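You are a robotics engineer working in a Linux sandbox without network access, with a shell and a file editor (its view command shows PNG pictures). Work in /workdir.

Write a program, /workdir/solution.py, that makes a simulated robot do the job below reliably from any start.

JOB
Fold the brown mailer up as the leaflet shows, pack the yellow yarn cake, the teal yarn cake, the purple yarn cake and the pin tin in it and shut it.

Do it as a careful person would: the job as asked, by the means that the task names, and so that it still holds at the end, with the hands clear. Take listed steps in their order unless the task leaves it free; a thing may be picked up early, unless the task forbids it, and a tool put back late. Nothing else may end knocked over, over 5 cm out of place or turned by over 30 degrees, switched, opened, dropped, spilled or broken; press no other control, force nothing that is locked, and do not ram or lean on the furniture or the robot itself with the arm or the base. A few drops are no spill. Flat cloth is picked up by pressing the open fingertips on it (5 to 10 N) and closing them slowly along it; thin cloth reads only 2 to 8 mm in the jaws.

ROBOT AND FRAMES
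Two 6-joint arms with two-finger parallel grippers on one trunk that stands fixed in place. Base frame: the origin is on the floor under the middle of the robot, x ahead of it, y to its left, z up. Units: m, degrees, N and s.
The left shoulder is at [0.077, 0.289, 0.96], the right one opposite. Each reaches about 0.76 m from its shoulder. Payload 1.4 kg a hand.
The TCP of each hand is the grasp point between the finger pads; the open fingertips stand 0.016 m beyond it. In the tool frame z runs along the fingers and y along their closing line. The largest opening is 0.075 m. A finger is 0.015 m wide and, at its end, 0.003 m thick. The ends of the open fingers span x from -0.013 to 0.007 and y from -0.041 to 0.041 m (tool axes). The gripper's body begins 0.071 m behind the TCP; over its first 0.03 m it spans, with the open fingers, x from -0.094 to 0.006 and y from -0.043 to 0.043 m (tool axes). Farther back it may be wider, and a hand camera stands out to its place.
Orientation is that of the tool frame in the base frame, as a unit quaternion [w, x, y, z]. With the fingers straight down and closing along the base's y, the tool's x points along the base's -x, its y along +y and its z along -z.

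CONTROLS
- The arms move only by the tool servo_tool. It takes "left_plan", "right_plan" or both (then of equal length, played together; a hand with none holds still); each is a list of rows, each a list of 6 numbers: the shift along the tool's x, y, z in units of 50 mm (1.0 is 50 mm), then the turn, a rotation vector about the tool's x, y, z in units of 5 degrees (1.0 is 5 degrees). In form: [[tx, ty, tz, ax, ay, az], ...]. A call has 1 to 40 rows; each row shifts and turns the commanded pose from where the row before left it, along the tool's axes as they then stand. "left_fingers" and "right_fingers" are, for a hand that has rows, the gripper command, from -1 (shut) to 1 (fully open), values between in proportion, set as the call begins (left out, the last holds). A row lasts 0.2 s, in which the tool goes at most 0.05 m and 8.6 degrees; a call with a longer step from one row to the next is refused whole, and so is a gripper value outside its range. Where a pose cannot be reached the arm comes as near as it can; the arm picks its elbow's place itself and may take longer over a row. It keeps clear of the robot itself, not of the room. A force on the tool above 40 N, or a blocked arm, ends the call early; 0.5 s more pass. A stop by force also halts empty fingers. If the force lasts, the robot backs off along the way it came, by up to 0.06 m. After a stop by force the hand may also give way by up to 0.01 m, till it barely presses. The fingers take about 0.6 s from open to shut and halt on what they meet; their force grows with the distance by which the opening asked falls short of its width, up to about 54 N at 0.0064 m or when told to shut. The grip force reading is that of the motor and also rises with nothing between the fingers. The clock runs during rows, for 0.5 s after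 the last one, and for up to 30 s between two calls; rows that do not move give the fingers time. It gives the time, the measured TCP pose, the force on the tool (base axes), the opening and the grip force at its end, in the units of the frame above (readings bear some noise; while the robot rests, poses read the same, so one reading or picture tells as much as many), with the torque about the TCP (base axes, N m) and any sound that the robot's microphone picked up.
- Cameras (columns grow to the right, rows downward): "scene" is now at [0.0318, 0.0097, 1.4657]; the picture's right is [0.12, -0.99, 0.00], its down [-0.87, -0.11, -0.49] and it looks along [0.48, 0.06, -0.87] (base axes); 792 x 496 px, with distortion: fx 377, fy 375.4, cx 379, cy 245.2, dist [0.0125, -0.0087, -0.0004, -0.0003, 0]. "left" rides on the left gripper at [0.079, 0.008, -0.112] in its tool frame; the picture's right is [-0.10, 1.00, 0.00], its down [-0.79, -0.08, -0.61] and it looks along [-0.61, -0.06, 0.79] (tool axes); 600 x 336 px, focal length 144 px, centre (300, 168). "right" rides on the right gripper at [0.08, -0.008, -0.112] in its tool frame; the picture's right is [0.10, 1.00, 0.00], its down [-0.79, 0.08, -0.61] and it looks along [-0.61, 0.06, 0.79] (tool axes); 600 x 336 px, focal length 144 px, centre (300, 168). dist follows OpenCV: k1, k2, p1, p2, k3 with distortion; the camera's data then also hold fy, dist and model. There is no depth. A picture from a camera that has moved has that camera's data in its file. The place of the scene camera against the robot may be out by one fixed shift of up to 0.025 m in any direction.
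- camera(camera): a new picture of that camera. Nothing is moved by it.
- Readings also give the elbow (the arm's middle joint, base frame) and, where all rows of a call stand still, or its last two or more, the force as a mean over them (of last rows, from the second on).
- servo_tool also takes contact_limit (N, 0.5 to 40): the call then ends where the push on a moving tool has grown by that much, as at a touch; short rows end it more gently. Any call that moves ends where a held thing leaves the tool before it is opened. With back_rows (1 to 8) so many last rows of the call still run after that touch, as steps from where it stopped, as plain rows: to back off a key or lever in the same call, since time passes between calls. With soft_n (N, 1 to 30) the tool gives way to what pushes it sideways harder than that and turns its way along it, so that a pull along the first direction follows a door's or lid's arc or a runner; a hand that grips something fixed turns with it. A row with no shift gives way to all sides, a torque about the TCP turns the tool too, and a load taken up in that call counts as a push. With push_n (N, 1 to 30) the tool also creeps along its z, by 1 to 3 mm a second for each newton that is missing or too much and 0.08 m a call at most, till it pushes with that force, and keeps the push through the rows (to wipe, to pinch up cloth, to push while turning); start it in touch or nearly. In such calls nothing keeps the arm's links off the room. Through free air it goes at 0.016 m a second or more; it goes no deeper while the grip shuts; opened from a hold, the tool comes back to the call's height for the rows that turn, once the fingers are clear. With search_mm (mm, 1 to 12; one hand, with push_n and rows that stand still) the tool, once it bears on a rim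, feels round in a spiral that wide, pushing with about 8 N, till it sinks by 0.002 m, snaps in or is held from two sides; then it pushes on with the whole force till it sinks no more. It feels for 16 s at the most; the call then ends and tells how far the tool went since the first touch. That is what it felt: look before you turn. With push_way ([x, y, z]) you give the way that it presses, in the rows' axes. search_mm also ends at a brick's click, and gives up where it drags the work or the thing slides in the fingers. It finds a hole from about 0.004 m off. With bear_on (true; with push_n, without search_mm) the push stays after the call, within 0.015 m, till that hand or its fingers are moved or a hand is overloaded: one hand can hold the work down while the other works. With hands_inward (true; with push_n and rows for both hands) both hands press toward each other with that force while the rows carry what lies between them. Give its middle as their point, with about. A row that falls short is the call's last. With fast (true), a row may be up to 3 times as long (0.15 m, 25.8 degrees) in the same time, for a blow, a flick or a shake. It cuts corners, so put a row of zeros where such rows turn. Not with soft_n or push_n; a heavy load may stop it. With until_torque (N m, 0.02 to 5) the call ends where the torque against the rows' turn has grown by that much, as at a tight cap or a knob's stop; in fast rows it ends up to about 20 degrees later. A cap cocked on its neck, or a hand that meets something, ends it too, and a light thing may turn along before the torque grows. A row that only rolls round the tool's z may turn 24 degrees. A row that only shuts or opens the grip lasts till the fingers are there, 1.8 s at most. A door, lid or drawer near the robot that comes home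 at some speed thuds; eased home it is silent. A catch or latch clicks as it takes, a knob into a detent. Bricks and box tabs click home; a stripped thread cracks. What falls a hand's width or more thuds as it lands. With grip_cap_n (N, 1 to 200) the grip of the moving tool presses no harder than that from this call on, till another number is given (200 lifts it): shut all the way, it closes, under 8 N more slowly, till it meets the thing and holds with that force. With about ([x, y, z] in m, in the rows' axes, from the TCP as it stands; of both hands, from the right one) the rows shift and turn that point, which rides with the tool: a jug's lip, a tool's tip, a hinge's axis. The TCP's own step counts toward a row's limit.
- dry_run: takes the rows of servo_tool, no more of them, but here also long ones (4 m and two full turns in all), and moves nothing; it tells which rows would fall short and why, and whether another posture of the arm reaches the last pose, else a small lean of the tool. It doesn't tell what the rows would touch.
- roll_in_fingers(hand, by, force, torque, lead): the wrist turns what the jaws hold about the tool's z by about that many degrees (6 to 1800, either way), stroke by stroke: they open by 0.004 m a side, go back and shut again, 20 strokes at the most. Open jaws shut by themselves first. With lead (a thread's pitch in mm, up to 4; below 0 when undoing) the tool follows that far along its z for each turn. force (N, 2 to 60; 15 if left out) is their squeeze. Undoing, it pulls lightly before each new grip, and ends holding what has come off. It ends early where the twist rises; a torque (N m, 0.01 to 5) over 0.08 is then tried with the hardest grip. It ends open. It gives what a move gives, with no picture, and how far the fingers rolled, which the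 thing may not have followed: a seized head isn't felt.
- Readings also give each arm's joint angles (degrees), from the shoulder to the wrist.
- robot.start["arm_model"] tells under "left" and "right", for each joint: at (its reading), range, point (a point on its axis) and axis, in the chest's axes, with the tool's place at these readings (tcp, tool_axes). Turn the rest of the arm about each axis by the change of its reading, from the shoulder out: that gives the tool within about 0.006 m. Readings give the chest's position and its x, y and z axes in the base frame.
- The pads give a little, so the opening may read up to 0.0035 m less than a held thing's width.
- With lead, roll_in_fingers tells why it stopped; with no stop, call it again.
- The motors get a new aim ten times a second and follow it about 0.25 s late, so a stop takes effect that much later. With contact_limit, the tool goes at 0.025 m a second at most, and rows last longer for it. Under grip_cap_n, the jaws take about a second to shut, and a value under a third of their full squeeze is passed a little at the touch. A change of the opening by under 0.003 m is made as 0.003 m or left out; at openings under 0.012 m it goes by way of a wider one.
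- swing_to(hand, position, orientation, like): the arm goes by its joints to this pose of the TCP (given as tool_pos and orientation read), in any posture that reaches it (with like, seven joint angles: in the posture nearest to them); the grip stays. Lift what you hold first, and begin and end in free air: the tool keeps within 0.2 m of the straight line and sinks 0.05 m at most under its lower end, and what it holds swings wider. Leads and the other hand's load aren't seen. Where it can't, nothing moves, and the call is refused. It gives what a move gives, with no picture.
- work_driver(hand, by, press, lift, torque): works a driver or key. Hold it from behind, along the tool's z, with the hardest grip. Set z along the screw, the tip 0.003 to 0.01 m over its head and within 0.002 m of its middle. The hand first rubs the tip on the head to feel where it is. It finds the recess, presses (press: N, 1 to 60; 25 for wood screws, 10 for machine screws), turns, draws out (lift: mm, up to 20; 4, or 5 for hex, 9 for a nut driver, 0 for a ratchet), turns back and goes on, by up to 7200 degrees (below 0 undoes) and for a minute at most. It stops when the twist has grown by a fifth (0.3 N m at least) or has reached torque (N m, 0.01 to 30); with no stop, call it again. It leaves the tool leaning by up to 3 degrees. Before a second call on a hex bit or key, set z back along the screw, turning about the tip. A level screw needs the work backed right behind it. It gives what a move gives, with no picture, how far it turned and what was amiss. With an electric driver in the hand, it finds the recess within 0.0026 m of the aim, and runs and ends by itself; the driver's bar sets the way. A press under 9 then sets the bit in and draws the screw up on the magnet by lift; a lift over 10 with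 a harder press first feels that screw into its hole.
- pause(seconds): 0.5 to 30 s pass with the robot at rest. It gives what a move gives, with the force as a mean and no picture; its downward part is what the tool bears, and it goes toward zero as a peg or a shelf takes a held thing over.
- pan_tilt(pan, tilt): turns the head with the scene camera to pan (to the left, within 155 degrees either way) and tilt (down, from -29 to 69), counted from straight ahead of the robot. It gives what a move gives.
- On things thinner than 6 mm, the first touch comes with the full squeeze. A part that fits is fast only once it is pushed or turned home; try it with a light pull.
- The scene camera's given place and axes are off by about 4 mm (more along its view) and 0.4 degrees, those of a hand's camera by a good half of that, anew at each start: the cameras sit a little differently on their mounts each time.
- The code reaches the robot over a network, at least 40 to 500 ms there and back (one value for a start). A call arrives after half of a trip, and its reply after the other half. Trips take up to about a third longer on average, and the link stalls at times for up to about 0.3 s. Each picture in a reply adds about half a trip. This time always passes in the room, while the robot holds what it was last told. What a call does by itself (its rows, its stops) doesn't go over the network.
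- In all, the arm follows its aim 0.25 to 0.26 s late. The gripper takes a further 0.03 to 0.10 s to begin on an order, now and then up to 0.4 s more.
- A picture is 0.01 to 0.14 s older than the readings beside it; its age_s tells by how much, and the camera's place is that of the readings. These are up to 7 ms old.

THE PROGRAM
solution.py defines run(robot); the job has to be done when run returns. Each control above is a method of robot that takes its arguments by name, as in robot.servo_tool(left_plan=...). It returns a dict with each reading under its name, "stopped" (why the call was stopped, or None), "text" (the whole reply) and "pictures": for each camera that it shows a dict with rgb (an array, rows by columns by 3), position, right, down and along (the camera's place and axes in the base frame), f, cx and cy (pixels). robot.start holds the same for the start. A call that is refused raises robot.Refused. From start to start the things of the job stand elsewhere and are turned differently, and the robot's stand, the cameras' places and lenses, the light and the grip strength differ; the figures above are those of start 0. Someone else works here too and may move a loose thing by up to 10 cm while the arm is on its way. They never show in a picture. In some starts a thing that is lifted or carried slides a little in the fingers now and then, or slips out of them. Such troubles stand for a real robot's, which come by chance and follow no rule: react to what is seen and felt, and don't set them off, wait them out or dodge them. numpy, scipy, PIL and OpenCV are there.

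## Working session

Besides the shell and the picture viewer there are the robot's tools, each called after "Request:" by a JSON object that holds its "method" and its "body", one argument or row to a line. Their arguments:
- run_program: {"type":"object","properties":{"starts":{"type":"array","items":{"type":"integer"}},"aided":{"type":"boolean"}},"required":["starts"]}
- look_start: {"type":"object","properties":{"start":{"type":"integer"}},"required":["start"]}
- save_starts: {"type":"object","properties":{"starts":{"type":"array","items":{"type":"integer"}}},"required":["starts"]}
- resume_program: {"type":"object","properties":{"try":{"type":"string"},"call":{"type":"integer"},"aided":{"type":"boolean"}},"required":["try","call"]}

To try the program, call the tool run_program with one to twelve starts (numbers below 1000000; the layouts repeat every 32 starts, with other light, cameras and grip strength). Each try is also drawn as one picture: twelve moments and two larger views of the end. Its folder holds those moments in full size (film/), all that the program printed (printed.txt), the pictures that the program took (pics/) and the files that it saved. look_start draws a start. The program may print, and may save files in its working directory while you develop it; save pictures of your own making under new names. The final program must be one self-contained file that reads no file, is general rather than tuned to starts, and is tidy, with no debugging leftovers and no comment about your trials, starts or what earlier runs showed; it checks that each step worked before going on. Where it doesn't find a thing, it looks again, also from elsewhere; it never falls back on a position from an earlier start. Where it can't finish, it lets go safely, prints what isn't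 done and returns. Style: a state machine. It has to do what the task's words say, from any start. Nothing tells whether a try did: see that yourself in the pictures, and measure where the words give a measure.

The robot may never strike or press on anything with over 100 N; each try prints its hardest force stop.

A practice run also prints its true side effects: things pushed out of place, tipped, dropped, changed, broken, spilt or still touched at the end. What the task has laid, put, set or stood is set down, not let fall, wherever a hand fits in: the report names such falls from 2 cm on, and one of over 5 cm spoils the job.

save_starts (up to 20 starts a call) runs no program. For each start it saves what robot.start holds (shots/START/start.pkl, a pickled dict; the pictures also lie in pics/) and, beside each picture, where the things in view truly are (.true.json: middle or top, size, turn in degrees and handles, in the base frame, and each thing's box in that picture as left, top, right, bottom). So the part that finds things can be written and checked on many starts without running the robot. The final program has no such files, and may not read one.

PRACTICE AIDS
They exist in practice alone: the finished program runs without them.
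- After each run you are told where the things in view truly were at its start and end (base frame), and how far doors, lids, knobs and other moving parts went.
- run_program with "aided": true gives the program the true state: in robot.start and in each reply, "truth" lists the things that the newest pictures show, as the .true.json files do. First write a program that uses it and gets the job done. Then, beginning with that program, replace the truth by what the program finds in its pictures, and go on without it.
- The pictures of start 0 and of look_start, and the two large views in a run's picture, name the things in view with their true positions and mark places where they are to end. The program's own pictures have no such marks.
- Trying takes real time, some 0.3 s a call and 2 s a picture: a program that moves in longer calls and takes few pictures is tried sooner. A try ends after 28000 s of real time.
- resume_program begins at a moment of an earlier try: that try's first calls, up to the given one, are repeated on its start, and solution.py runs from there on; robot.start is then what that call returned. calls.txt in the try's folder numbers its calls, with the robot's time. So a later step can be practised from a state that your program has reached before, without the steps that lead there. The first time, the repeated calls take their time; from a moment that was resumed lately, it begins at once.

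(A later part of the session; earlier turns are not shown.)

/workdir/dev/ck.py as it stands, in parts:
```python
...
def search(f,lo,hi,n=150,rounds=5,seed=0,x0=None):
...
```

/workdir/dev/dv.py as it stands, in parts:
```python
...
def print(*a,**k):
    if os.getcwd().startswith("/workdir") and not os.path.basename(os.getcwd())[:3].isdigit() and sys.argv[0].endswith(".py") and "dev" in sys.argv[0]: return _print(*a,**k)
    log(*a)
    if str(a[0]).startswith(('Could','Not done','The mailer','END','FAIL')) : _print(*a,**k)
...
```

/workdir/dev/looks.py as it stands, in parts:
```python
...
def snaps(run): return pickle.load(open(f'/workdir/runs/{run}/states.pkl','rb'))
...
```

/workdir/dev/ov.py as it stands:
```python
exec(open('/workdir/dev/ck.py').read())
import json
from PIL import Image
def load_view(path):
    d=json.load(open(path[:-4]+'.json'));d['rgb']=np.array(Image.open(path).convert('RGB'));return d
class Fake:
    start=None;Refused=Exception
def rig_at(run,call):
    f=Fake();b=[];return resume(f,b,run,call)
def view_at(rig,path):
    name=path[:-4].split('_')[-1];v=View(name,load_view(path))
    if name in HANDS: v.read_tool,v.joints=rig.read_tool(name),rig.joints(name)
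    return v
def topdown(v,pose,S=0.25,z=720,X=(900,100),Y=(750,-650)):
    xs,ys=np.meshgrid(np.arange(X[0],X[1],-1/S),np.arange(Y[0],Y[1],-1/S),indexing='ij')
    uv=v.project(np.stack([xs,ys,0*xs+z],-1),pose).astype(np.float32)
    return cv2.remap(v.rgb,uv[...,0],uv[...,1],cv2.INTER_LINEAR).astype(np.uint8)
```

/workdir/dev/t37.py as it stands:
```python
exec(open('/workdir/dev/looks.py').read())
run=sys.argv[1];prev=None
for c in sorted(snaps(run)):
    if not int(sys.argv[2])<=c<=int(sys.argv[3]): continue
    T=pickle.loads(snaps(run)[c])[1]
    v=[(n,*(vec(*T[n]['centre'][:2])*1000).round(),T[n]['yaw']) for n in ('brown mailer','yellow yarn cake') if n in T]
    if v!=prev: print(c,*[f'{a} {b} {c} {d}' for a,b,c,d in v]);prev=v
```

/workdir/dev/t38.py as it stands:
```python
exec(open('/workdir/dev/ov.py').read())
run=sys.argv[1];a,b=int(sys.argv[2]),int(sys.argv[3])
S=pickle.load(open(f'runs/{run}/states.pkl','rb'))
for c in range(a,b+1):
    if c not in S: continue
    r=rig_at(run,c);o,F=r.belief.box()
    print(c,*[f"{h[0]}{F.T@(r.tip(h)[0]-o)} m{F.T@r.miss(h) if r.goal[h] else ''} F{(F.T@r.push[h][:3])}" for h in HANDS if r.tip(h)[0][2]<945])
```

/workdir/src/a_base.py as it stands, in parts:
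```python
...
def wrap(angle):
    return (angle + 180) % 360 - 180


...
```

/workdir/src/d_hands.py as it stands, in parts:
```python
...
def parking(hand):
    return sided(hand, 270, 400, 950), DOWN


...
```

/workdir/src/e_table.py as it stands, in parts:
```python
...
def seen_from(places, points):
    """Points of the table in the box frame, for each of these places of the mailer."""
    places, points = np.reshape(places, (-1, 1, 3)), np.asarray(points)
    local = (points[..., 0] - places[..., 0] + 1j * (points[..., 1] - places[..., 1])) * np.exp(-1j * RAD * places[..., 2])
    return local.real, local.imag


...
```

```bash
cd /workdir; sed -n '/pack the first/,$p' runs/152_start472/log.txt; for s in 476 477 470; do echo == $s; sed -n '/pack the first/,$p' runs/152_start$s/log.txt | grep -v '^  \[[0-9]*\] box[^:]*$'; done
```

```text
[473] t1060 >> pack the first thing
  [482] took purple yarn cake left w41.3 at [473.1 353.2] e [-2.9  0.2] off [0.3 0.  1.3]
  [484] box[401. -13.  -1.] e[-3.6  2.3 -0.5] Li:87/90
  [495] box[401. -13.  -1.] e[-3.7  2.3 -0.6]
   packed purple yarn cake [18.1 52.3] 0
  [496] box[401. -13.  -1.] e[-3.6  2.2 -0.5]
[496] t1100 >> pack the second thing
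  [505] took pin tin left w41.5 at [539.5 229.9] e [-2.5  0.9] off [ 1.6 -0.   1. ]
  [507] box[401. -13.  -1.] e[-3.7  2.3 -0.6]
  [518] box[398. -12.  -1.] e[-3.4  2.  -0.4]
   packed pin tin [ 0.7 17. ] 0
  [519] box[398. -12.  -1.] e[-3.1  2.  -0.4]
  [519] tow [394.9 -10.   -1.4] [403. -20.   0.]
  [533] box[406. -25.   0.] e[-2.7  1.7 -0.1]
[533] t1169 >> pack the third thing
  [545] took yellow yarn cake right w41.3 at [ 660.7 -206. ] e [-0.3  5. ] off [-7.3 -0.  -0.4]
  [558] took yellow yarn cake right w41.5 at [ 640.9 -211.6] e [1.9 3.4] off [ 4.9 -0.  -1.8]
  [560] box[406. -25.   0.] e[-2.7  1.6 -0.1]
  [571] box[406. -25.   0.] e[-2.7  1.7 -0. ]
   packed yellow yarn cake [ 15. -21.] 0
  [572] box[406. -25.   0.] e[-2.7  1.7 -0.1]
[572] t1236 >> pack the fourth thing
  [581] took teal yarn cake right w41.3 at [ 400. -391.] e [-2.  2.] off [ 0.1 -0.  -0. ]
  [583] box[406. -25.   0.] e[-2.7  1.7 -0.1]
  [594] box[404. -26.   0.] e[-4.2  2.1 -0.1] Lw:0/-5
   packed teal yarn cake [ -5. -56.] 0
  [595] box[404. -26.   0.] e[-4.3  2.1 -0. ]
[595] t1274 >> fold the left wing
  [618] box[384. -27.   1.] e[-3.1  2.4 -0.6] Lw:32/32 lid:?/-2
Could not fold the left wing: the left wing stands at 32 degrees only
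  [619] box[384. -27.   1.] e[-3.2  2.3 -0.6]
  [619] tow [380.8 -24.7   0.4] [403. -20.   0.]
  [633] box[405. -21.   0.] e[-5.2  1.5 -0.8] Rw:17/11
[633] t1360 >> fold the left wing
  [656] box[401. -23.  -1.] e[-3.7  1.8 -0.3] Lw:100/101 Rw:17/15
  [657] box[401. -23.  -1.] e[-3.8  1.8 -0.3]
[657] t1416 >> fold the right wing
  [682] box[407. -24.  -1.] e[-2.9  1.8  0.1] Rw:100/101 tuck:?/1
  [683] box[407. -24.  -1.] e[-2.9  1.8  0.2]
[683] t1474 >> fold the tuck flap
  [691] box[408. -22.  -1.] e[-3.6  1.9  0. ] lid:-4/-3
  [708] box[406. -21.   0.] e[-2.7  1.4 -0.5] lid:?/1 tuck:?/64
  [711] close True lid:0.3/2 tuck:62.7/61
[711] t1545 >> tuck the lid in
  [712] box[406. -21.   0.] e[-2.7  1.3 -0.5] tuck:?/69
  [715] close True lid:0.3/2 tuck:62.7/61
  [716] box[406. -21.   0.] e[-2.7  1.3 -0.5] tuck:?/61
  [723] box[406. -23.   0.] e[-2.8  1.9 -0.3] lid:0/1 tuck:63/61 Rr:89/90 Ri:92/90
   lower 2:7 3:6 4:-2 3:-5 2:2 2:15 6:14 9:12 9:11
Could not tuck the lid in: the lid does not go down
[751] t1621 >> tuck the lid in
  [752] box[416. -29.   2.] e[-4.2  1.4  0.3] tuck:68/90 lid:?/90
  [755] close True lid:36.1/37 tuck:67.5/65
Could not tuck the lid in: the lid hangs too low for the fingers to roll its tuck flap under
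[755] t1629 >> tuck the lid in
  [756] box[416. -29.   2.] e[-4.1  1.3  0.3]
  [759] close True lid:36.1/37 tuck:67.5/65
Could not tuck the lid in: the lid hangs too low for the fingers to roll its tuck flap under
[759] t1637 >> tuck the lid in
  [760] box[416. -29.   2.] e[-4.1  1.4  0.3]
  [763] close True lid:36.1/37 tuck:67.5/65
Could not tuck the lid in: the lid hangs too low for the fingers to roll its tuck flap under
Not done: tuck the lid in; press the lid shut
END call 763
== 476
[431] t1003 >> pack the first thing
  [440] took purple yarn cake left w41.3 at [398.3 350.3] e [-7.7  3.3] off [0.3 0.  0.1]
  [442] box[404. -15.  -1.] e[-5.6  4.8  0.4] Li:87/90
   packed purple yarn cake [18.  55.3] 0
[454] t1045 >> pack the second thing
  [463] took pin tin left w41.6 at [523.9 259.4] e [-6.1  3.4] off [ 3.3 -0.   0.7]
   packed pin tin [-2.4 23. ] 0
[477] t1088 >> pack the third thing
  [486] took teal yarn cake right w41.3 at [ 268.1 -271.4] e [-6.9  4.6] off [ 0.2 -0.   0.9]
   packed teal yarn cake [ 14.4 -20.8] 0
[500] t1131 >> pack the fourth thing
  [509] took yellow yarn cake right w41.0 at [ 533.4 -360.9] e [-1.6  4.1] off [0.1 0.  1.4]
   packed yellow yarn cake [ -3.  -55.1] 0
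[523] t1172 >> fold the left wing
  [548] box[405. -13.  -1.] e[-5.8  4.5  0.8] Lw:100/101
[549] t1234 >> fold the right wing
  [574] box[418. -17.   0.] e[-8.2  4.4  0.6] Rw:98/99 tuck:?/0
  [575] tow [409.9 -12.6   0.6] [403. -20.   0.]
[586] t1324 >> fold the tuck flap
  [594] box[408. -27.   0.] e[-6.   5.2  0.2] back:90/90 Ri:89/90
  [612] box[409. -25.   0.] e[-6.4  5.3  0.4] Rr:90/90 lid:?/3 tuck:?/63
  [615] close True lid:2.0/4 tuck:61.1/59
[615] t1399 >> tuck the lid in
  [619] close True lid:2.0/4 tuck:61.1/59
  [620] box[409. -25.   0.] e[-6.3  5.2  0.4] tuck:?/60
  [628] box[409. -24.   0.] e[-6.3  4.9  0.4] lid:2/3 tuck:61/60
   lower 2:3 2:3 2:2 2:-1 2:-4 2:-1
  [659] box[415. -24.   1.] e[-6.5  5.1  0.4] Lw:97/101 lid:?/87 tuck:?/90
  [662] close True lid:91.5/89 tuck:88.0/90
[662] t1503 >> press the lid shut
The mailer is folded, packed and shut.
END call 662
== 477
[524] t1125 >> pack the first thing
  [533] took purple yarn cake left w41.4 at [386.8 348.4] e [0.8 4.4] off [ 1.1 -0.   1.5]
  [535] box[400. -22.  -1.] e[-0.   1.5  1. ] Lo:90/90 Li:87/90
   packed purple yarn cake [15.  55.3] 0
[547] t1162 >> pack the second thing
  [556] took pin tin left w41.6 at [516.7 221.2] e [1.7 3.2] off [ 2.1 -0.   1.7]
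   packed pin tin [ 0.7 17. ] 0
  [570] tow [396.1 -20.1  -0.1] [403. -20.   0.]
[583] t1229 >> pack the third thing
  [592] took teal yarn cake right w41.4 at [ 419.9 -388.8] e [2.9 1.2] off [0.9 0.  1.4]
  [594] box[402. -20.   0.] e[0.7 1.2 0.5] back:90/90
   packed teal yarn cake [ 17. -20.] 0
[606] t1267 >> pack the fourth thing
  [615] took yellow yarn cake right w40.9 at [ 329.9 -389.4] e [ 2.9 -0.4] off [-0.2  0.   2.7]
   packed yellow yarn cake [ -2. -56.] 0
[629] t1305 >> fold the left wing
  [653] box[417. -19.   0.] e[ 0.1  1.7 -0.1] Lw:100/101
  [654] tow [417.3 -17.3  -0.1] [403. -20.   0.]
[666] t1388 >> fold the right wing
  [690] box[412. -23.   0.] e[1.1 1.5 0.7] Rw:96/98
  [691] tow [413.2 -21.5   0.7] [403. -20.   0.]
[701] t1469 >> fold the tuck flap
  [727] box[400. -21.   1.] e[0.2 1.  0.4] tuck:?/64
  [730] close True lid:-0.5/1 tuck:64.0/63
[730] t1540 >> tuck the lid in
  [731] box[400. -21.   1.] e[0.2 1.  0.4] tuck:?/69
  [734] close True lid:-0.5/1 tuck:64.0/64
  [735] box[400. -21.   1.] e[0.2 0.9 0.4] tuck:?/64
  [743] box[400. -23.   1.] e[-0.1  2.1  0.4] tuck:64/64 Ri:91/90
   ![753] stopped in row 4 (left hand): the held thing left the tool; the commanded pose is now the measured one ['stopped in row 4 (left hand): the held thing left the tool; the commanded pose is now the measured one']
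   lower 2:4 2:4 3:3 3:-5 2:-9 2:2
  [777] box[409. -23.   1.] e[0.6 1.9 0.5] Lw:97/101 Rr:89/90 lid:?/92 tuck:?/90
  [780] close True lid:91.5/90 tuck:88.0/90
[780] t1639 >> press the lid shut
The mailer is folded, packed and shut.
END call 780
== 470
[529] t1317 >> pack the first thing
  [538] took pin tin left w41.3 at [408.7 345.5] e [-4.3  0.5] off [-0.5 -0.  -0.1]
  [540] box[401. -18.   0.] e[-3.7  0.5 -0.2] Li:87/90 Lbe:90/90
   packed pin tin [18. 56.] 0
[552] t1363 >> pack the second thing
  [561] took purple yarn cake left w41.2 at [267.8 217.8] e [-6.2  1.8] off [-0.3  0.  -0.6]
   packed purple yarn cake [-4. 22.] 0
[575] t1408 >> pack the third thing
  [584] took teal yarn cake right w41.4 at [ 325.2 -371. ] e [-3.8 -1. ] off [-0.6  0.   0.6]
  [597] box[401. -18.   0.] e[-3.8  0.5 -0.1] Rw:17/15
   packed teal yarn cake [ 15. -20.] 0
[598] t1453 >> pack the fourth thing
  [607] took yellow yarn cake right w41.3 at [ 534.6 -402.2] e [-3.4  1.8] off [ 3.6 -0.   3.6]
  [620] box[399. -18.   0.] e[-5.9  0.5  0.1] Lw:1/-6
   packed yellow yarn cake [ -2. -47.] 0
  [621] tow [392.5 -17.6   0.1] [403. -20.   0.]
[634] t1532 >> fold the left wing
  [659] box[408. -21.   0.] e[-4.9  1.   0.6] Lw:96/98
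[660] t1596 >> fold the right wing
  [685] box[409. -21.   1.] e[-4.4  0.4  0. ] Rw:97/98
[686] t1661 >> fold the tuck flap
  [694] box[409. -23.   1.] e[-5.1  0.7  0.3] back:90/90 Ri:89/90
  [712] box[407. -22.   2.] e[-4.7  0.3  0.1] tuck:62/63 Rr:90/90 lid:?/2
  [715] close True lid:0.9/3 tuck:62.3/61
[715] t1742 >> tuck the lid in
  [719] close True lid:0.9/3 tuck:62.3/61
   lower 2:5 3:4 3:2 3:-2 2:-7 2:-1
  [757] box[409. -19.   2.] e[-5.   0.5 -0.1] lid:?/85 tuck:?/90
  [760] close True lid:91.4/91 tuck:88.1/90
[760] t1847 >> press the lid shut
The mailer is folded, packed and shut.
END call 760
```

View /workdir/runs/152_start472/film.png

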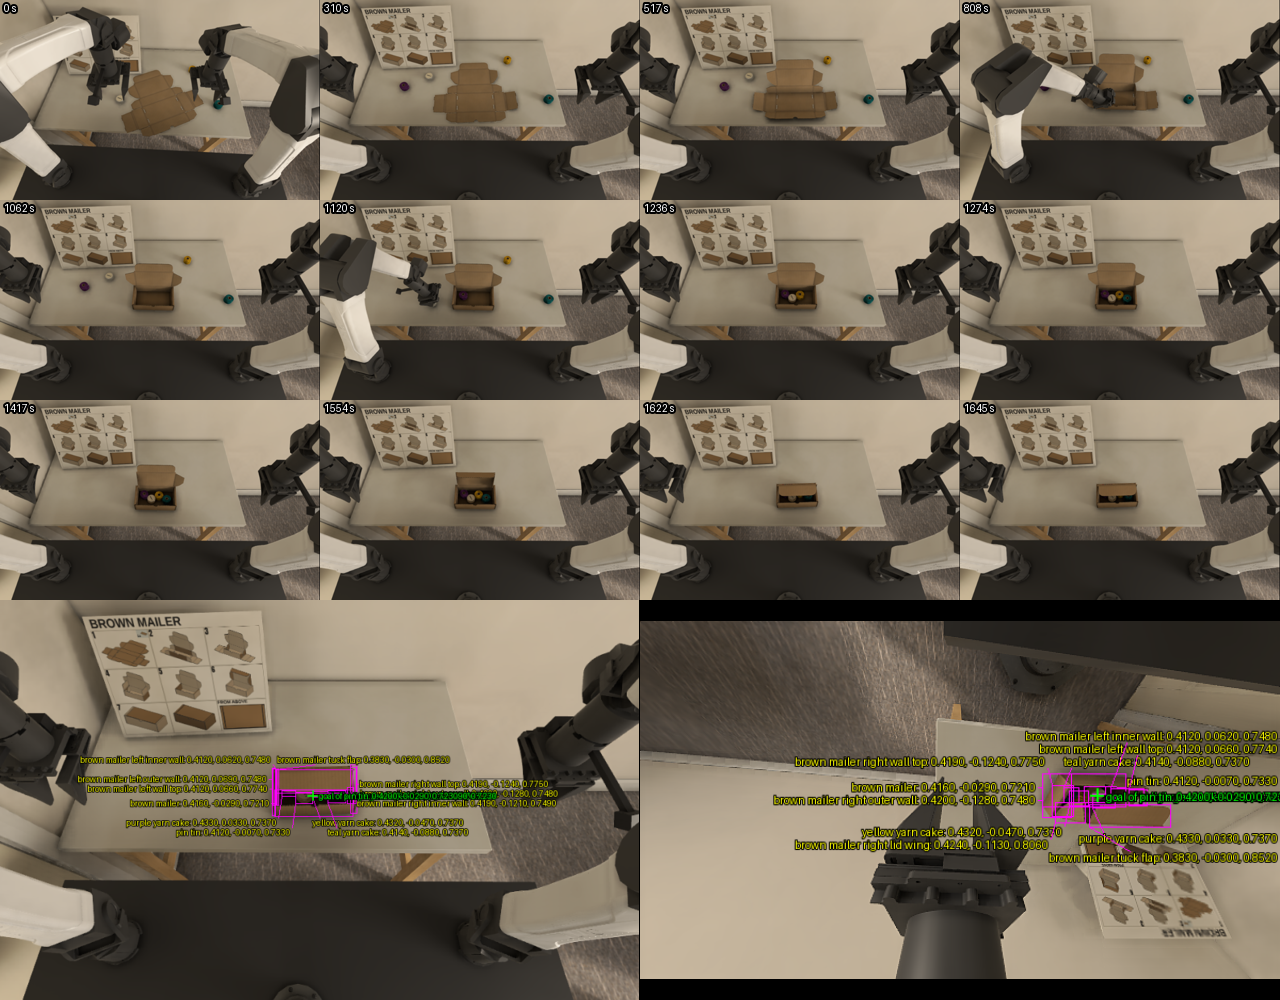

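```bash
cd /workdir; cat > dev/t41.py <<'E'
exec(open('/workdir/dev/looks.py').read())
for run in sys.argv[1:]:
    S=snaps(run);last=None;print(run)
    for n in sorted(S):
        _,T,ang,d,b=pickle.loads(S[n])
        if not d['site'] or not d['site']['packed']: continue
        t=T['brown mailer'];box=vec(t['centre'][0]*1000,t['centre'][1]*1000,wrap(t['yaw']+90))
        if max(np.linalg.norm(vec(*d['reading'][h+'_tool_pos'])*1000-parking(h)[0]) for h in HANDS)>60: continue
        now=np.array([np.ravel(seen_from(box,[vec(*T[k]['centre'])*1000])) for k in d['site']['packed']])
        if last is None or now.shape!=last.shape or np.abs(now-last).max()>1.6: print(' ',n,*now.round(),ang.get('left wing'),ang.get('right wing'));last=now
E
python3 dev/t41.py 152_start472 152_start476 152_start477 152_start470; python3 dev/t38.py 152_start472 596 616; python3 dev/t37.py 152_start472 595 620
```

```text
152_start472
  495 [18. 52.] 0.0 17.3
  517 [20. 54.] 0.0 17.3
  518 [20. 54.] [ 1. 17.] 0.0 17.3
  571 [21. 55.] [ 0. 18.] [ 15. -21.] 0.0 17.3
  593 [21. 57.] [ 0. 21.] [ 16. -18.] 0.0 17.3
  594 [21. 57.] [ 0. 21.] [ 16. -18.] [ -5. -56.] 0.0 17.3
  681 [21. 57.] [-1. 22.] [ 16. -18.] [ -3. -56.] 100.2 99.9
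  707 [21. 57.] [-2. 20.] [ 16. -18.] [ -4. -57.] 100.1 99.8
  751 [19. 61.] [-3. 22.] [ 15. -19.] [ -4. -59.] 100.1 99.8
152_start476
  453 [18. 55.] 0.0 16.5
  475 [19. 58.] 0.0 16.5
  476 [19. 58.] [-2. 23.] 0.0 16.5
  499 [19. 58.] [-2. 23.] [ 14. -21.] 0.0 16.5
  521 [19. 58.] [-2. 23.] [ 15. -18.] 0.0 16.5
  522 [19. 58.] [-2. 23.] [ 15. -18.] [ -3. -55.] 0.0 16.5
  585 [21. 58.] [-1. 22.] [ 16. -18.] [ -3. -56.] 100.1 98.5
  658 [21. 61.] [-2. 23.] [ 17. -18.] [ -3. -57.] 97.0 97.2
152_start477
  546 [15. 55.] 0.0 11.8
  568 [18. 60.] 0.0 11.8
  569 [18. 60.] [ 1. 17.] 0.0 11.8
  604 [18. 59.] [ 1. 19.] 0.0 11.8
  605 [18. 59.] [ 1. 19.] [ 17. -20.] 0.0 11.8
  627 [18. 59.] [ 1. 19.] [ 19. -18.] 0.0 11.8
  628 [18. 59.] [ 1. 19.] [ 19. -18.] [ -2. -56.] 0.0 11.8
  776 [20. 60.] [-1. 22.] [ 18. -17.] [ -3. -56.] 97.4 95.9
152_start470
  551 [18. 56.] 1.0 16.6
  574 [19. 57.] [-4. 22.] 1.0 16.6
  597 [19. 57.] [-4. 22.] [ 15. -20.] 1.0 16.6
  619 [19. 57.] [-5. 23.] [ 21. -11.] 1.0 16.6
  620 [19. 57.] [-5. 23.] [ 21. -11.] [ -2. -47.] 1.0 16.6
  756 [20. 59.] [-5. 24.] [ 22. -11.] [ -2. -48.] 95.8 97.0
596
597 r[ 67.2  -5.7 185.7] m[1.9 0.2 1.1] F[0. 0. 0.]
598 r[ 69.2  -5.  186.4] m[-0.2 -0.5  0.4] F[0. 0. 0.]
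599 r[ 71.3  -5.5 187.4] m[-2.2  0.  -0.5] F[0. 0. 0.]
600 r[ 51.6  -9.1 185.9] m[2.4 3.6 1.8] F[ 0.  0. -6.]
601 l[ 77.  149.3 117.5] m[-2.   1.4 -0. ] F[0. 0. 0.] r[ 51.6  -9.2 185.9] m[2.4 3.7 1.8] F[ 0.  0. -6.]
602 l[ 69.2 107.4 119.9] m[ 1.8  3.3 -2.4] F[0. 0. 0.] r[ 51.6  -9.1 185.8] m[2.4 3.6 1.8] F[ 0.  0. -6.]
603 l[ 61.7 113.9 119.3] m[-1.1  1.5 -1.8] F[0. 0. 0.] r[ 51.7  -9.1 185.8] m[2.3 3.6 1.8] F[ 0.  0. -6.]
604 l[ 48.9 115.1 119.6] m[-3.6 -2.5 -2.1] F[-0.6 -0.4  0. ] r[ 51.5  -9.1 185.8] m[2.5 3.6 1.8] F[ 0.  0. -6.]
605 l[ 42.3 107.2 120.2] m[-8.2 -3.9 -2.7] F[-0.7 -1.2  0. ] r[ 51.2  -9.1 185.9] m[2.8 3.6 1.8] F[ 0.  0. -6.]
606 l[ 35.4  96.  121.2] m[-9.9 -5.7 -3.7] F[-0.  -1.8  0. ] r[ 51.1  -9.2 185.9] m[2.9 3.7 1.8] F[ 0.  0. -6.]
607 l[ 50.4  87.7 121.8] m[-26.8 -16.2  -4.3] F[ 1.  -1.7 -0. ] r[ 50.7  -9.5 185.9] m[3.3 4.  1.8] F[ 0.  0. -6.]
608 l[ 59.8  77.3 124.7] m[-29.4 -18.   -7.2] F[ 2.  -1.2 -0. ] r[ 50.9 -10.9 185.9] m[3.1 5.5 1.8] F[ 0.  0. -6.]
610 l[ 66.7  70.3 125.8] m[-31.7 -16.1  -8.3] F[ 2.4 -0.9 -0. ] r[ 50.1 -11.5 185.8] m[3.9 6.  1.9] F[ 0.  0. -6.]
611 l[ 33.2 103.  121.5] m[-6.  0. -4.] F[0. 0. 0.] r[ 42.   -8.  185.3] m[12.   2.5  2.3] F[ 0.  0. -6.]
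612 l[ 19.8 130.9 185.6] m[-5.9  0.9 -5.7] F[0. 0. 0.] r[ 42.4  -7.9 185.2] m[11.6  2.5  2.4] F[ 0.  0. -6.]
613 r[ 43.1  -7.9 185.4] m[10.9  2.4  2.3] F[ 0.  0. -6.]
614 r[ 43.2  -6.1 187.3] m[-0.1 -1.8 -1.9] F[0. 0. 0.]
615 r[ 43.3  -6.7 187.3] m[-0.2 -1.2 -1.9] F[0. 0. 0.]
616
595 brown mailer 404.0 -26.0 -90.0 yellow yarn cake 420.0 -44.0 29.0
599 brown mailer 404.0 -27.0 -90.0 yellow yarn cake 420.0 -45.0 29.0
600 brown mailer 398.0 -29.0 -90.0 yellow yarn cake 414.0 -47.0 29.0
608 brown mailer 397.0 -31.0 -90.0 yellow yarn cake 413.0 -49.0 29.0
611 brown mailer 383.0 -27.0 -89.0 yellow yarn cake 401.0 -44.0 30.0
612 brown mailer 383.0 -27.0 -89.0 yellow yarn cake 400.0 -44.0 30.0
614 brown mailer 384.0 -27.0 -89.0 yellow yarn cake 401.0 -44.0 30.0
615 brown mailer 384.0 -27.0 -89.0 yellow yarn cake 401.0 -44.0 29.0
```

```bash
cd /workdir; for s in 472 477 470; do echo == $s; sed -n '1,/pack the first/p' runs/152_start$s/log.txt | grep -B7 -A6 '^Could' | cut -c1-200; done
```

```text
== 472
[189] t338 >> lift the front edge
  [201] box[396. -22.   6.] e[-3.   1.9 -0.7] Li:20/19 front:?/23
  [202] box[396. -22.   6.] e[-2.9  1.8 -0.6]
  [202] slide [393.1 -20.2   5.4] [390. -20.   0.]
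  [211] box[397. -22.   2.] e[-3.6  1.5 -0.6]
[211] t404 >> raise the back wall
  [234] box[393. -20.   1.] e[-3.   1.2  0.3] Rw:18/14 back:?/47
Could not raise the back wall: the back stands at 47 degrees only
  [235] box[393. -20.   1.] e[-3.1  1.4  0.2]
[235] t471 >> raise the back wall
  [247] box[393. -20.   1.] e[-3.6  1.2  0.1] Rw:18/18 back:?/76 tuck:?/-3
  [248] box[393. -20.   1.] e[-3.6  1.2  0.2]
[248] t515 >> raise the front wall
  [270] box[405. -18.   6.] e[-5.4  1.4  0.2] Lfe:-0/-0 Ri:20/21 front:?/85 back:?/72
== 477
[142] t231 >> lift the lid's edge
   pry 42.6:6 42.6:5 41.8:0
  [158] box[391. -32.   1.] e[0.5 1.2 0.7] Rw:?/13
  [158] close True Rw:14.3/14
  [159] box[391. -32.   1.] e[0.6 1.3 0.6]
[159] t264 >> lift the right edge
   ![167] stopped in row 1 (right hand): the force on the tool passed its limit at 40 N (the readings are from after the stop); the commanded pose is now the measured one ['stopped in row 1 (right han
Could not lift the right edge: stopped in row 1 (right hand): the force on the tool passed its limit at 40 N (the readings are from after the stop); the commanded pose is now the measured one
  [173] box[391. -29.   1.] e[1.  1.8 0.6]
[173] t288 >> lift the right edge
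   pry 50.4:13 50.4:12 48.5:2
  [189] box[392. -28.   1.] e[0.5 1.2 0.5] Ri:20/18
  [189] close True Ri:20.0/21
  [190] box[392. -28.   1.] e[0.5 1.2 0.5]
--
  [220] box[397. -27.   4.] e[ 0.3  2.  -0.3] Rfe:0/3 front:?/23
  [221] box[397. -27.   4.] e[ 0.4  2.  -0.2]
[221] t395 >> raise the back wall
  [244] box[392. -27.   1.] e[-0.2  2.2  0.4] Rw:16/16 back:?/76 lid:?/3
  [245] box[392. -27.   1.] e[-0.5  2.2  0.3]
[245] t463 >> raise the front wall
  [267] box[419. -25.  15.] e[-0.1  1.5  0.2] front:?/46
Could not raise the front wall: the front stands at 46 degrees only
  [268] box[419. -25.  15.] e[-0.2  1.5  0.2]
  [268] slide [418.8 -23.5  15.2] [390. -20.   0.]
  [277] box[404. -21.   7.] e[-0.5  1.1 -0.2] back:?/72
  [277] slide [403.5 -19.9   6.8] [390. -20.   0.]
  [286] box[399. -21.   4.] e[-0.4  2.1  0. ]
[286] t560 >> raise the front wall
== 470
[0] t0 >> find the blank
[5] t7 >> gauge the arms
  [6] box[ 409. -106.   19.] e[-4.1 13.4 -0.3]
  [33] box[ 409. -106.   19.] e[-3.5  0.3 -0.3]
  [34] box[ 409. -106.   19.] e[-3.5  0.3 -0.3]
  [45] took yellow yarn cake right w41.3 at [ 570.4 -306.8] e [-2.6  0.2] off [ 2.2 -0.   2.2]
  [52] box[ 409. -106.   19.] e[-3.5  0.3 -0.3]
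Could not gauge the arms at the work place: the purple yarn cake was not where the hand went for it
  [72] box[ 409. -106.   19.] e[-3.5  0.3 -0.3]
  [83] took purple yarn cake left w41.5 at [382.  218.9] e [-6.   0.9] off [ 0.2 -0.   0.8]
  [90] box[ 409. -106.   19.] e[-3.5  0.3 -0.3]
  [90] slide [ 405.5 -105.7   18.7] [390. -60.   0.]
  [99] box[393. -87.   9.] e[-3.4  0.8 -0. ]
  [99] slide [389.6 -86.2   9. ] [390. -60.   0.]
--
[202] t428 >> raise the back wall
  [225] box[389. -68.   2.] e[-4.8  1.1 -0.3] Rw:17/17 back:?/75 lid:?/4
  [226] box[389. -68.   2.] e[-4.6  1.1 -0.3] tuck:0/-3
  [226] slide [384.4 -66.9   1.7] [390. -20.   0.]
  [235] box[395. -28.   0.] e[-5.5  1.2 -0.1]
[235] t528 >> raise the front wall
  [257] box[420. -24.  13.] e[-4.3  0.2 -0.3] front:?/46 back:?/72
Could not raise the front wall: the front stands at 46 degrees only
  [258] box[420. -24.  13.] e[-4.4  0.5 -0.5]
  [258] slide [415.6 -23.5  12.5] [390. -20.   0.]
  [267] box[404. -20.   4.] e[-4.6  1.1  0.1] Li:17/16
[267] t612 >> raise the front wall
  [289] box[404. -20.   4.] e[-5.  -0.4  1.1] Lfe:-2/2 Lw:0/-3 Rfe:-2/-1 front:?/67 Lo:?/5 Lbe:?/-4
  [290] box[404. -20.   4.] e[-4.7  0.2  0.7] Lfe:-2/-3 front:?/74
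--
  [316] box[408. -19.   5.] e[-5.2 -0.3  0.1] Lo:1/3 Rfe:92/90 front:?/75 back:?/69 Lbe:?/-3 Rbe:?/86
  [317] box[408. -19.   5.] e[-5.1 -0.  -0.1]
  [317] tow [402.9 -19.    4.9] [390. -20.   0.]
  [331] box[395. -20.   0.] e[-5.2  0.4  0.7] Lfe:-2/-2 Rbe:83/86 Lw:?/-3
[331] t788 >> fold the left ears in
  [337] box[395. -18.   1.] e[-4.9  0.2 -0.2] front:86/87 back:70/68 Lfe:-2/-5
  [355] box[399. -27.  -1.] e[-5.6  0.3  0.1] Lfe:90/90 front:?/76 back:?/75 Lbe:?/39
Could not fold the left ears in: the left back ear stands at 39 degrees only
  [356] box[399. -27.  -1.] e[-5.6  0.2  0. ]
[356] t867 >> fold the left ears in
  [364] box[402. -26.  -1.] e[-4.7  0.4 -0.2] front:86/87 back:77/74 tuck:?/0 Lw:?/-1
  [382] box[405. -25.  -1.] e[-4.8 -0.   0.3] Lfe:93/90 front:?/76 back:?/68 Lbe:?/86
  [383] box[405. -25.  -1.] e[-4.9  0.1  0.2]
  [383] tow [400.1 -24.9  -0.8] [390. -20.   0.]
```

```bash
cd /workdir; cat dev/t37.py; for a in "152_start477 245 265" "152_start470 235 255" "152_start472 248 268"; do python3 dev/t38.py $a; python3 dev/t37.py $a | cut -c1-40; done
```

```text
exec(open('/workdir/dev/looks.py').read())
run=sys.argv[1];prev=None
for c in sorted(snaps(run)):
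    if not int(sys.argv[2])<=c<=int(sys.argv[3]): continue
    T=pickle.loads(snaps(run)[c])[1]
    v=[(n,*(vec(*T[n]['centre'][:2])*1000).round(),T[n]['yaw']) for n in ('brown mailer','yellow yarn cake') if n in T]
    if v!=prev: print(c,*[f'{a} {b} {c} {d}' for a,b,c,d in v]);prev=v
245
246 r[-88.1 -33.   65. ] m[-3.  -0.4 -1. ] F[0. 0. 0.]
247 l[12.4 25.3 31.6] m[-2.4 -0.3  1. ] F[0. 0. 0.] r[-87.7 -32.4  65.5] m[-3.5 -1.  -1.4] F[0. 0. 0.]
248 l[ 8.4 26.9  7.5] m[ 1.6 -1.9  1.1] F[0. 0. 0.] r[-87.5 -32.2  65.5] m[-3.7 -1.2 -1.5] F[0. 0. 0.]
249 l[ 4.5 30.   3.1] m[ 5.5 -5.   4.5] F[  0.   0. -18.] r[-87.4 -32.   65.6] m[-3.7 -1.4 -1.6] F[0. 0. 0.]
250 l[ 4.6 30.   3.2] m[ 5.4 -5.   4.4] F[  0.   0. -18.] r[-91.  -33.4  14.5] m[-0.2 -0.  -0.5] F[0. 0. 0.]
251 l[ 4.6 30.   3.2] m[ 5.4 -5.   4.4] F[  0.   0. -18.] r[-75.1 -34.4  16. ] m[-4.  1. -2.] F[0. 0. 0.]
252 l[ 4.6 30.   3.2] m[ 5.4 -5.   4.4] F[  0.   0. -18.] r[-75.3 -35.1  25.5] m[0.6 1.7 0.4] F[-0.2  0.1  0.2]
253 l[ 4.6 30.   3.2] m[ 5.4 -5.   4.4] F[  0.   0. -18.] r[-70.  -33.9  34.8] m[2.6 0.5 1.4] F[0.6 0.3 0.8]
254 l[ 4.6 30.   3.2] m[ 5.4 -5.   4.4] F[  0.   0. -18.] r[-61.3 -34.   43.3] m[3.3 0.6 1.3] F[1.7 0.3 1.1]
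255 l[ 4.7 30.   3.1] m[ 5.3 -5.   4.5] F[  0.   0. -18.] r[-49.3 -34.5  50.7] m[ 2.5  1.1 -0.3] F[2.6 0.4 0.9]
256 l[ 6.9 31.2  3.4] m[ 3.1 -6.2  4.2] F[  0.   0. -18.] r[-33.7 -37.4  52.1] m[-2.5  4.   1.1] F[3.3 0.5 0.3]
257 l[ 6.8 31.3  3.3] m[ 3.2 -6.3  4.3] F[  0.   0. -18.] r[-30.  -35.9  50.6] m[3.9 2.5 2.7] F[ 3.5  0.9 -0.3]
258 l[ 8.5 32.8  3.2] m[ 1.5 -7.8  4.4] F[  0.   0. -18.] r[-19.9 -34.7  48.3] m[3.5 1.3 2.7] F[ 4.   1.1 -0.9]
259 l[11.  34.6  3.4] m[-1.  -9.6  4.2] F[  0.   0. -18.] r[ -8.8 -35.3  44.5] m[1.3 1.9 1.9] F[ 4.3  1.3 -1.7]
260 l[11.  34.7  3.2] m[-1.  -9.7  4.4] F[  0.   0. -18.] r[ -7.1 -34.6  36.4] m[7.  1.2 3.4] F[ 4.   1.5 -2.5]
262 l[13.3 35.6  3.2] m[ -3.3 -10.6   4.4] F[  0.   0. -18.] r[  8.5 -68.5  17.9] m[-8.5 35.1 21.9] F[ 8.3  0.  -9.9]
263 l[13.2 35.8  3.2] m[ -3.2 -10.8   4.4] F[  0.   0. -18.] r[-48.  -34.2  50.1] m[-2.9  0.8 -1.4] F[0. 0. 0.]
264 l[13.2 35.8  3.2] m[ -3.2 -10.8   4.4] F[  0.   0. -18.] r[-51.2 -58.6 117.9] m[-6.2 -1.7 -5. ] F[0. 0. 0.]
265 l[14.1 51.2 74.6] m[-4.1  0.6 -2.4] F[0. 0. 0.] r[-55.1 -60.6 116.1] m[-2.4  0.2 -3.1] F[0. 0. 0.]
245 brown mailer 392.0 -27.0 -89.0 yello
249 brown mailer 392.0 -26.0 -89.0 yello
255 brown mailer 392.0 -27.0 -89.0 yello
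256 brown mailer 398.0 -26.0 -86.0 yello
258 brown mailer 403.0 -26.0 -83.0 yello
259 brown mailer 410.0 -25.0 -80.0 yello
262 brown mailer 419.0 -25.0 -75.0 yello
235
236 r[-88.8 -33.1  65.3] m[-2.  -0.3  0.1] F[0. 0. 0.]
237 l[ 9.9 23.2 33.3] m[ 0.1  1.8 -0.8] F[0. 0. 0.] r[-88.6 -32.2  65.9] m[-2.2 -1.2 -0.5] F[0. 0. 0.]
238 l[10.9 22.6  9.9] m[-0.9  2.4 -1.3] F[0. 0. 0.] r[-88.5 -32.1  66. ] m[-2.3 -1.3 -0.6] F[0. 0. 0.]
239 l[ 5.9 25.1  3.6] m[ 4.1 -0.1  4. ] F[  0.   0. -18.] r[-88.4 -31.8  66.1] m[-2.4 -1.6 -0.7] F[0. 0. 0.]
240 l[ 5.9 25.1  3.5] m[ 4.1 -0.1  4.1] F[  0.   0. -18.] r[-93.6 -35.8  10.2] m[2.8 2.4 5.2] F[0. 0. 0.]
241 l[ 5.9 25.1  3.5] m[ 4.1 -0.1  4.1] F[  0.   0. -18.] r[-76.  -32.5  15. ] m[-2.8 -0.9  0.4] F[0. 0. 0.]
242 l[ 5.9 25.1  3.5] m[ 4.1 -0.1  4.1] F[  0.   0. -18.] r[-73.7 -32.9  25.7] m[-0.4 -0.5  1.2] F[-0.1 -0.1  0.4]
243 l[ 5.9 25.1  3.5] m[ 4.1 -0.1  4.1] F[  0.   0. -18.] r[-67.6 -34.9  36.1] m[0.9 1.5 0.9] F[ 0.6 -0.1  1.1]
244 l[ 5.9 25.1  3.5] m[ 4.1 -0.1  4.1] F[  0.   0. -18.] r[-61.9 -35.   40.9] m[4.7 1.6 4.2] F[1.6 0.  1.4]
245 l[ 6.  25.2  3.5] m[ 4.  -0.2  4.1] F[  0.   0. -18.] r[-48.1 -33.3  47.9] m[ 2.  -0.1  2.8] F[2.6 0.2 1.5]
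246 l[10.2 28.6  3.6] m[-0.2 -3.6  4. ] F[  0.   0. -18.] r[-32.2 -33.7  54.7] m[-3.4  0.3 -1.4] F[3.3 0.2 1.2]
247 l[10.6 29.3  3.5] m[-0.6 -4.3  4.1] F[  0.   0. -18.] r[-28.7 -34.5  50.4] m[2.9 1.  2.9] F[3.3 0.2 0.3]
248 l[12.3 30.8  3.8] m[-2.3 -5.8  3.8] F[  0.   0. -18.] r[-17.5 -35.7  47.8] m[1.3 2.3 3.1] F[ 3.8  0.3 -0.3]
249 l[13.7 32.   3.6] m[-3.7 -7.   4. ] F[  0.   0. -18.] r[-11.6 -35.2  42.9] m[4.2 1.8 3.4] F[ 3.8  0.5 -1. ]
250 l[13.8 32.   3.5] m[-3.8 -7.   4.1] F[  0.   0. -18.] r[-10.4 -34.   34.6] m[10.4  0.6  5.3] F[ 3.8  0.7 -1.7]
252 l[17.1 33.3  3.7] m[-7.1 -8.3  3.9] F[  0.   0. -18.] r[  7.7 -66.5  15.1] m[-7.7 33.1 24.7] F[ 8.3 -0.  -9.9]
253 l[17.1 33.3  3.7] m[-7.1 -8.3  3.9] F[  0.   0. -18.] r[-52.3 -36.7  44.5] m[1.4 3.3 4.1] F[0. 0. 0.]
254 l[17.1 33.3  3.7] m[-7.1 -8.3  3.9] F[  0.   0. -18.] r[-50.6 -58.4 117. ] m[-6.8 -2.  -4. ] F[0. 0. 0.]
255 l[14.3 51.  76.8] m[-4.3  0.8 -4.6] F[0. 0. 0.] r[-53.5 -59.8 115.4] m[-3.9 -0.6 -2.4] F[0. 0. 0.]
235 brown mailer 395.0 -28.0 -90.0 yello
239 brown mailer 395.0 -27.0 -90.0 yello
246 brown mailer 403.0 -25.0 -86.0 yello
247 brown mailer 404.0 -25.0 -86.0 yello
248 brown mailer 407.0 -25.0 -84.0 yello
249 brown mailer 410.0 -24.0 -83.0 yello
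252 brown mailer 420.0 -24.0 -77.0 yello
248
249 r[-91.2 -33.8  63.7] m[0.  0.4 0.2] F[0. 0. 0.]
250 l[ 9.9 22.9 32. ] m[0.1 2.1 0.6] F[0. 0. 0.] r[-90.8 -33.   64.2] m[-0.4 -0.4 -0.3] F[0. 0. 0.]
251 l[ 8.3 24.5  7.7] m[1.7 0.5 0.9] F[0. 0. 0.] r[-90.8 -32.7  64.3] m[-0.4 -0.7 -0.4] F[0. 0. 0.]
252 l[ 4.2 26.7  3.8] m[ 5.8 -1.7  3.8] F[  0.   0. -18.] r[-90.7 -31.8  64.7] m[-0.5 -1.6 -0.8] F[0. 0. 0.]
253 l[ 4.4 26.6  3.7] m[ 5.6 -1.6  3.9] F[  0.   0. -18.] r[-95.5 -35.6  13. ] m[4.3 2.2 0.9] F[0. 0. 0.]
254 l[ 4.4 26.6  3.7] m[ 5.6 -1.6  3.9] F[  0.   0. -18.] r[-78.7 -32.5  16. ] m[-0.5 -0.9 -2.1] F[0. 0. 0.]
255 l[ 4.4 26.6  3.8] m[ 5.6 -1.6  3.8] F[  0.   0. -18.] r[-74.7 -32.3  28.2] m[-0.  -1.1 -2.5] F[ 0.1 -0.1  0.1]
256 l[ 4.4 26.6  3.8] m[ 5.6 -1.6  3.8] F[  0.   0. -18.] r[-69.2 -33.2  37.3] m[ 1.7 -0.2 -1.1] F[ 0.9 -0.2  0.5]
257 l[ 4.4 26.7  3.8] m[ 5.6 -1.7  3.8] F[  0.   0. -18.] r[-60.7 -33.7  45.2] m[ 2.6  0.3 -0.7] F[ 1.8 -0.2  0.5]
258 l[ 4.4 26.7  3.7] m[ 5.6 -1.7  3.9] F[  0.   0. -18.] r[-54.4 -33.9  47.9] m[7.5 0.5 2.5] F[ 2.7 -0.2  0.2]
259 l[ 5.6 27.4  3.8] m[ 4.4 -2.4  3.8] F[  0.   0. -18.] r[-36.4 -36.3  52.2] m[0.2 2.9 1. ] F[ 4.  -0.1 -0.1]
260 l[ 6.4 28.2  3.7] m[ 3.6 -3.2  3.8] F[  0.   0. -18.] r[-31.1 -35.8  50.8] m[4.8 2.4 2.5] F[ 4.4  0.1 -0.8]
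261 l[ 9.3 30.7  3.6] m[ 0.7 -5.7  4. ] F[  0.   0. -18.] r[-18.  -35.8  50.3] m[1.5 2.4 0.6] F[ 5.   0.4 -1.4]
262 l[ 9.4 30.7  3.5] m[ 0.6 -5.7  4. ] F[  0.   0. -18.] r[ -8.1 -33.9  48.2] m[ 0.5  0.5 -1.9] F[ 5.1  0.6 -2.4]
263 l[ 9.4 30.7  3.5] m[ 0.6 -5.7  4. ] F[  0.   0. -18.] r[ -2.4 -32.9  41.4] m[ 2.4 -0.5 -1.5] F[ 4.7  0.7 -3.6]
265 l[ 9.5 30.7  3.5] m[ 0.5 -5.7  4.1] F[  0.   0. -18.] r[  4.3 -50.8  28.4] m[-4.3 17.4 11.4] F[ 8.3  0.  -9.9]
266 l[ 9.4 30.7  3.5] m[ 0.6 -5.7  4. ] F[  0.   0. -18.] r[-51.7 -34.4  49.6] m[ 0.7  1.  -1. ] F[0. 0. 0.]
267 l[ 9.4 30.7  3.5] m[ 0.6 -5.7  4. ] F[  0.   0. -18.] r[-53.5 -57.7 118. ] m[-3.9 -2.7 -5. ] F[0. 0. 0.]
268 l[13.  50.5 76. ] m[-3.   1.3 -3.7] F[0. 0. 0.] r[-56.2 -59.  116.6] m[-1.2 -1.4 -3.7] F[0. 0. 0.]
248 brown mailer 393.0 -20.0 -89.0 yello
259 brown mailer 396.0 -19.0 -88.0 yello
260 brown mailer 397.0 -19.0 -87.0 yello
261 brown mailer 405.0 -18.0 -84.0 yello
```

```bash
cd /workdir; python3 dev/t38.py 152_start472 211 246; for f in runs/1[2-5]*/log.txt; do python3 - $f <<'E'
import sys,re
L=open(sys.argv[1]).read().split('\n');out=[]
for i,l in enumerate(L):
    if '>> raise the front' in l or '>> raise the back' in l:
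        prev=[x for x in L[:i] if 'box[' in x];nxt=[x for x in L[i:] if 'box[' in x]
        if not prev or not nxt: continue
        g=lambda s:[float(v) for v in re.search(r'box\[(.*?)\]',s)[1].split()]
        k='front' if 'front' in l else 'back'
        a=re.search(k+r':[0-9?]*/(\d+)',nxt[0])
        out.append(f"{k[0]}{[int(b-a_) for a_,b in zip(g(prev[-1]),g(nxt[0]))]}:{a and a[1]}")
if out: print(sys.argv[1][5:17],*out)
E
done
```

```text
211
212 l[-25.7  26.9  30.5] m[ 0.7  3.1 -0.4] F[0. 0. 0.]
213 l[-24.7  27.3   7.7] m[-0.3  2.7 -1.7] F[0. 0. 0.]
214 l[-29.7  25.8  -0.6] m[4.7 4.2 5.6] F[  0.   0. -18.]
215 l[-29.8  25.5  -0.6] m[4.8 4.5 5.6] F[  0.   0. -18.] r[ 152.7 -146.8   69.8] m[ 1.9 -1.2  4.6] F[0. 0. 0.]
216 l[-29.8  25.5  -0.6] m[4.8 4.5 5.6] F[  0.   0. -18.] r[ 153.2 -126.4   34.8] m[1.4 0.4 0.2] F[0. 0. 0.]
217 l[-29.9  25.7  -0.5] m[4.9 4.3 5.5] F[  0.   0. -18.] r[155.4 -54.1  35.7] m[-2.9  7.2  2.8] F[0.  1.5 0. ]
218 l[-29.9  25.7  -0.5] m[4.9 4.3 5.5] F[  0.   0. -18.] r[149.1 -53.6  39.8] m[-2.3  6.6  7.7] F[-0.1 -0.   0.3]
219 l[-30.2  25.9   1.4] m[5.2 4.1 3.6] F[  0.   0. -18.] r[137.7 -54.5  67.6] m[-7.7  7.5 -0.6] F[-0.5  0.7  1.3]
220 l[-30.3  26.    1.4] m[5.3 4.  3.6] F[  0.   0. -18.] r[117.9 -53.9  87.5] m[-8.1  6.9 -6.9] F[-1.6  1.4  1.4]
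221 l[-30.7  26.5  -0.3] m[5.7 3.5 5.3] F[  0.   0. -18.] r[ 93.3 -52.4  92.2] m[-8.3  5.4 -3.7] F[-2.9  2.1  0.7]
222 l[-30.7  26.5  -0.3] m[5.7 3.5 5.3] F[  0.   0. -18.] r[ 57.6 -46.9  93.1] m[ 2.8 -0.1 -1.4] F[-4.4  2.6  0.1]
223 l[-31.   26.6  -0.3] m[6.  3.4 5.3] F[  0.   0. -18.] r[ 44.7 -48.   92.2] m[-1.5  1.  -0.4] F[-4.5  2.6 -0.5]
225 l[-33.6  27.1  -0.4] m[8.6 2.9 5.4] F[  0.   0. -18.] r[ 30.9 -50.6  91.4] m[-3.4  3.7  0.3] F[-4.9  2.7 -1.2]
226 l[-33.6  27.1  -0.4] m[8.6 2.9 5.4] F[  0.   0. -18.] r[ 116.2 -133.2   76.2] m[0.4 0.2 0.4] F[0. 0. 0.]
227 l[-33.6  27.1  -0.4] m[8.6 2.9 5.4] F[  0.   0. -18.] r[ 147.7 -158.1    5.7] m[ 1.3 -1.9  1.3] F[0. 0. 0.]
228 l[-33.7  27.3  -0.4] m[8.7 2.7 5.4] F[  0.   0. -18.] r[ 58.5 -78.7  50.1] m[-34.9  10.7 -13.3] F[-2.8  0.  -3.3]
229 l[-33.7  27.4  -0.4] m[8.7 2.6 5.4] F[  0.   0. -18.] r[ 52.2 -78.5  48.2] m[-28.6  10.5 -11.4] F[-4.7  0.  -5.6]
230 l[-33.7  27.3  -0.4] m[8.7 2.7 5.4] F[  0.   0. -18.] r[  94.3 -169.9   45.8] m[ 0.8 -0.1  0.1] F[0. 0. 0.]
231 l[-33.7  27.3  -0.4] m[8.7 2.7 5.4] F[  0.   0. -18.] r[  95.9 -199.6  109.5] m[-0.8 -1.1 -0.6] F[0. 0. 0.]
232 l[-48.8  26.2  74. ] m[-1.3  3.8 -3.6] F[0. 0. 0.] r[  95.3 -199.9  110.6] m[-0.2 -0.8 -1.8] F[0. 0. 0.]
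233
234
235
236 l[-26.7  26.3  28.8] m[1.7 3.7 1.2] F[0. 0. 0.]
237 l[-25.1  27.7   6.7] m[ 0.1  2.3 -0.7] F[0. 0. 0.]
238 l[-29.9  26.1  -0.5] m[4.9 3.9 5.5] F[  0.   0. -18.]
239 l[-29.9  26.1  -0.5] m[4.9 3.9 5.5] F[  0.   0. -18.] r[ 147.9 -188.6   52.8] m[ 1.  -1.4  4.2] F[0. 0. 0.]
240 l[-29.9  26.1  -0.5] m[4.9 3.9 5.5] F[  0.   0. -18.] r[ 146.5 -158.5    5.9] m[ 2.5 -1.5  1.1] F[0. 0. 0.]
241 l[-29.9  26.1  -0.6] m[4.9 3.9 5.6] F[  0.   0. -18.] r[ 27.8 -70.3  36. ] m[-4.2  2.3  0.8] F[-2.8  0.  -3.3]
242 l[-30.   26.2  -0.5] m[5.  3.8 5.5] F[  0.   0. -18.] r[ 23.5 -70.3  32.1] m[0.  2.3 4.7] F[-4.7 -0.  -5.6]
243 l[-30.1  26.2  -0.5] m[5.1 3.8 5.6] F[  0.   0. -18.] r[  93.9 -169.9   46.5] m[ 1.2 -0.1 -0.6] F[0. 0. 0.]
244 l[-30.   26.2  -0.5] m[5.  3.8 5.5] F[  0.   0. -18.] r[  96.9 -200.1  109.1] m[-1.8 -0.5 -0.2] F[0. 0. 0.]
245 l[-49.6  26.3  72.6] m[-0.4  3.7 -2.2] F[0. 0. 0.] r[  94.8 -200.7  111.3] m[ 0.3 -0.  -2.4] F[0. 0. 0.]
246
120_start111 b[0, 0, 0]:77 f[23, 2, 14]:43 f[1, 0, 0]:66
121_start111 b[-2, 0, 0]:77 f[0, 0, 0]:79
122_start128 b[-1, 1, 0]:76 f[2, 1, 1]:67
122_start132 b[-1, 0, 0]:76 f[2, 0, 1]:78
122_start159 b[4, 4, 3]:None b[-3, -1, -1]:76 f[4, -1, 1]:72
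134_start136 b[-2, 0, -1]:76 f[0, 0, 0]:74
134_start137 b[-5, 1, -2]:76 f[1, 1, 0]:75
134_start149 b[-6, 1, -3]:77 f[0, 0, 0]:71
134_start159 b[-3, 1, -1]:75 f[0, 0, 0]:73
144_start203 b[-3, 2, -2]:76 f[4, 1, 2]:71
144_start206 b[-4, 0, -2]:76 f[0, 0, 0]:82
144_start211 b[-3, 1, -2]:77 f[1, -1, 0]:78
144_start219 b[-2, 0, -1]:76 f[2, 1, 1]:67
148_start212 b[-2, 2, 0]:76 f[9, 0, 4]:83
148_start215 b[-4, 1, -2]:77 f[1, 0, 0]:76
148_start217 b[-3, 1, -2]:76 f[7, 0, 3]:85
148_start222 b[-4, 0, -3]:76 f[2, 1, 1]:76
148_start227 b[-2, 0, -1]:77 f[1, 0, 0]:69
148_start231 b[-2, 1, -1]:77 f[9, 2, 4]:76
148_start238 b[-5, 2, -1]:76 f[1, 1, 0]:77
148_start255 b[-3, 1, -2]:76 f[5, 0, 2]:81
151_start434 b[-1, 2, 0]:77 f[6, 1, 3]:68
151_start438 b[-6, 2, -1]:76 f[5, 1, 2]:75
151_start440 b[-4, 2, 0]:46 b[-2, -1, -1]:75 f[7, 0, 3]:67
151_start442 b[0, 1, 0]:77 f[3, 0, 1]:73
152_start470 b[-7, 1, -2]:75 f[25, 4, 13]:46 f[0, 0, 0]:67
152_start472 b[-4, 2, -1]:47 b[0, 0, 0]:76 f[12, 2, 5]:85
152_start476 b[-4, 1, -1]:76 f[2, 0, 1]:79
152_start477 b[-5, 0, -3]:76 f[27, 2, 14]:46 f[0, 0, 0]:75
```

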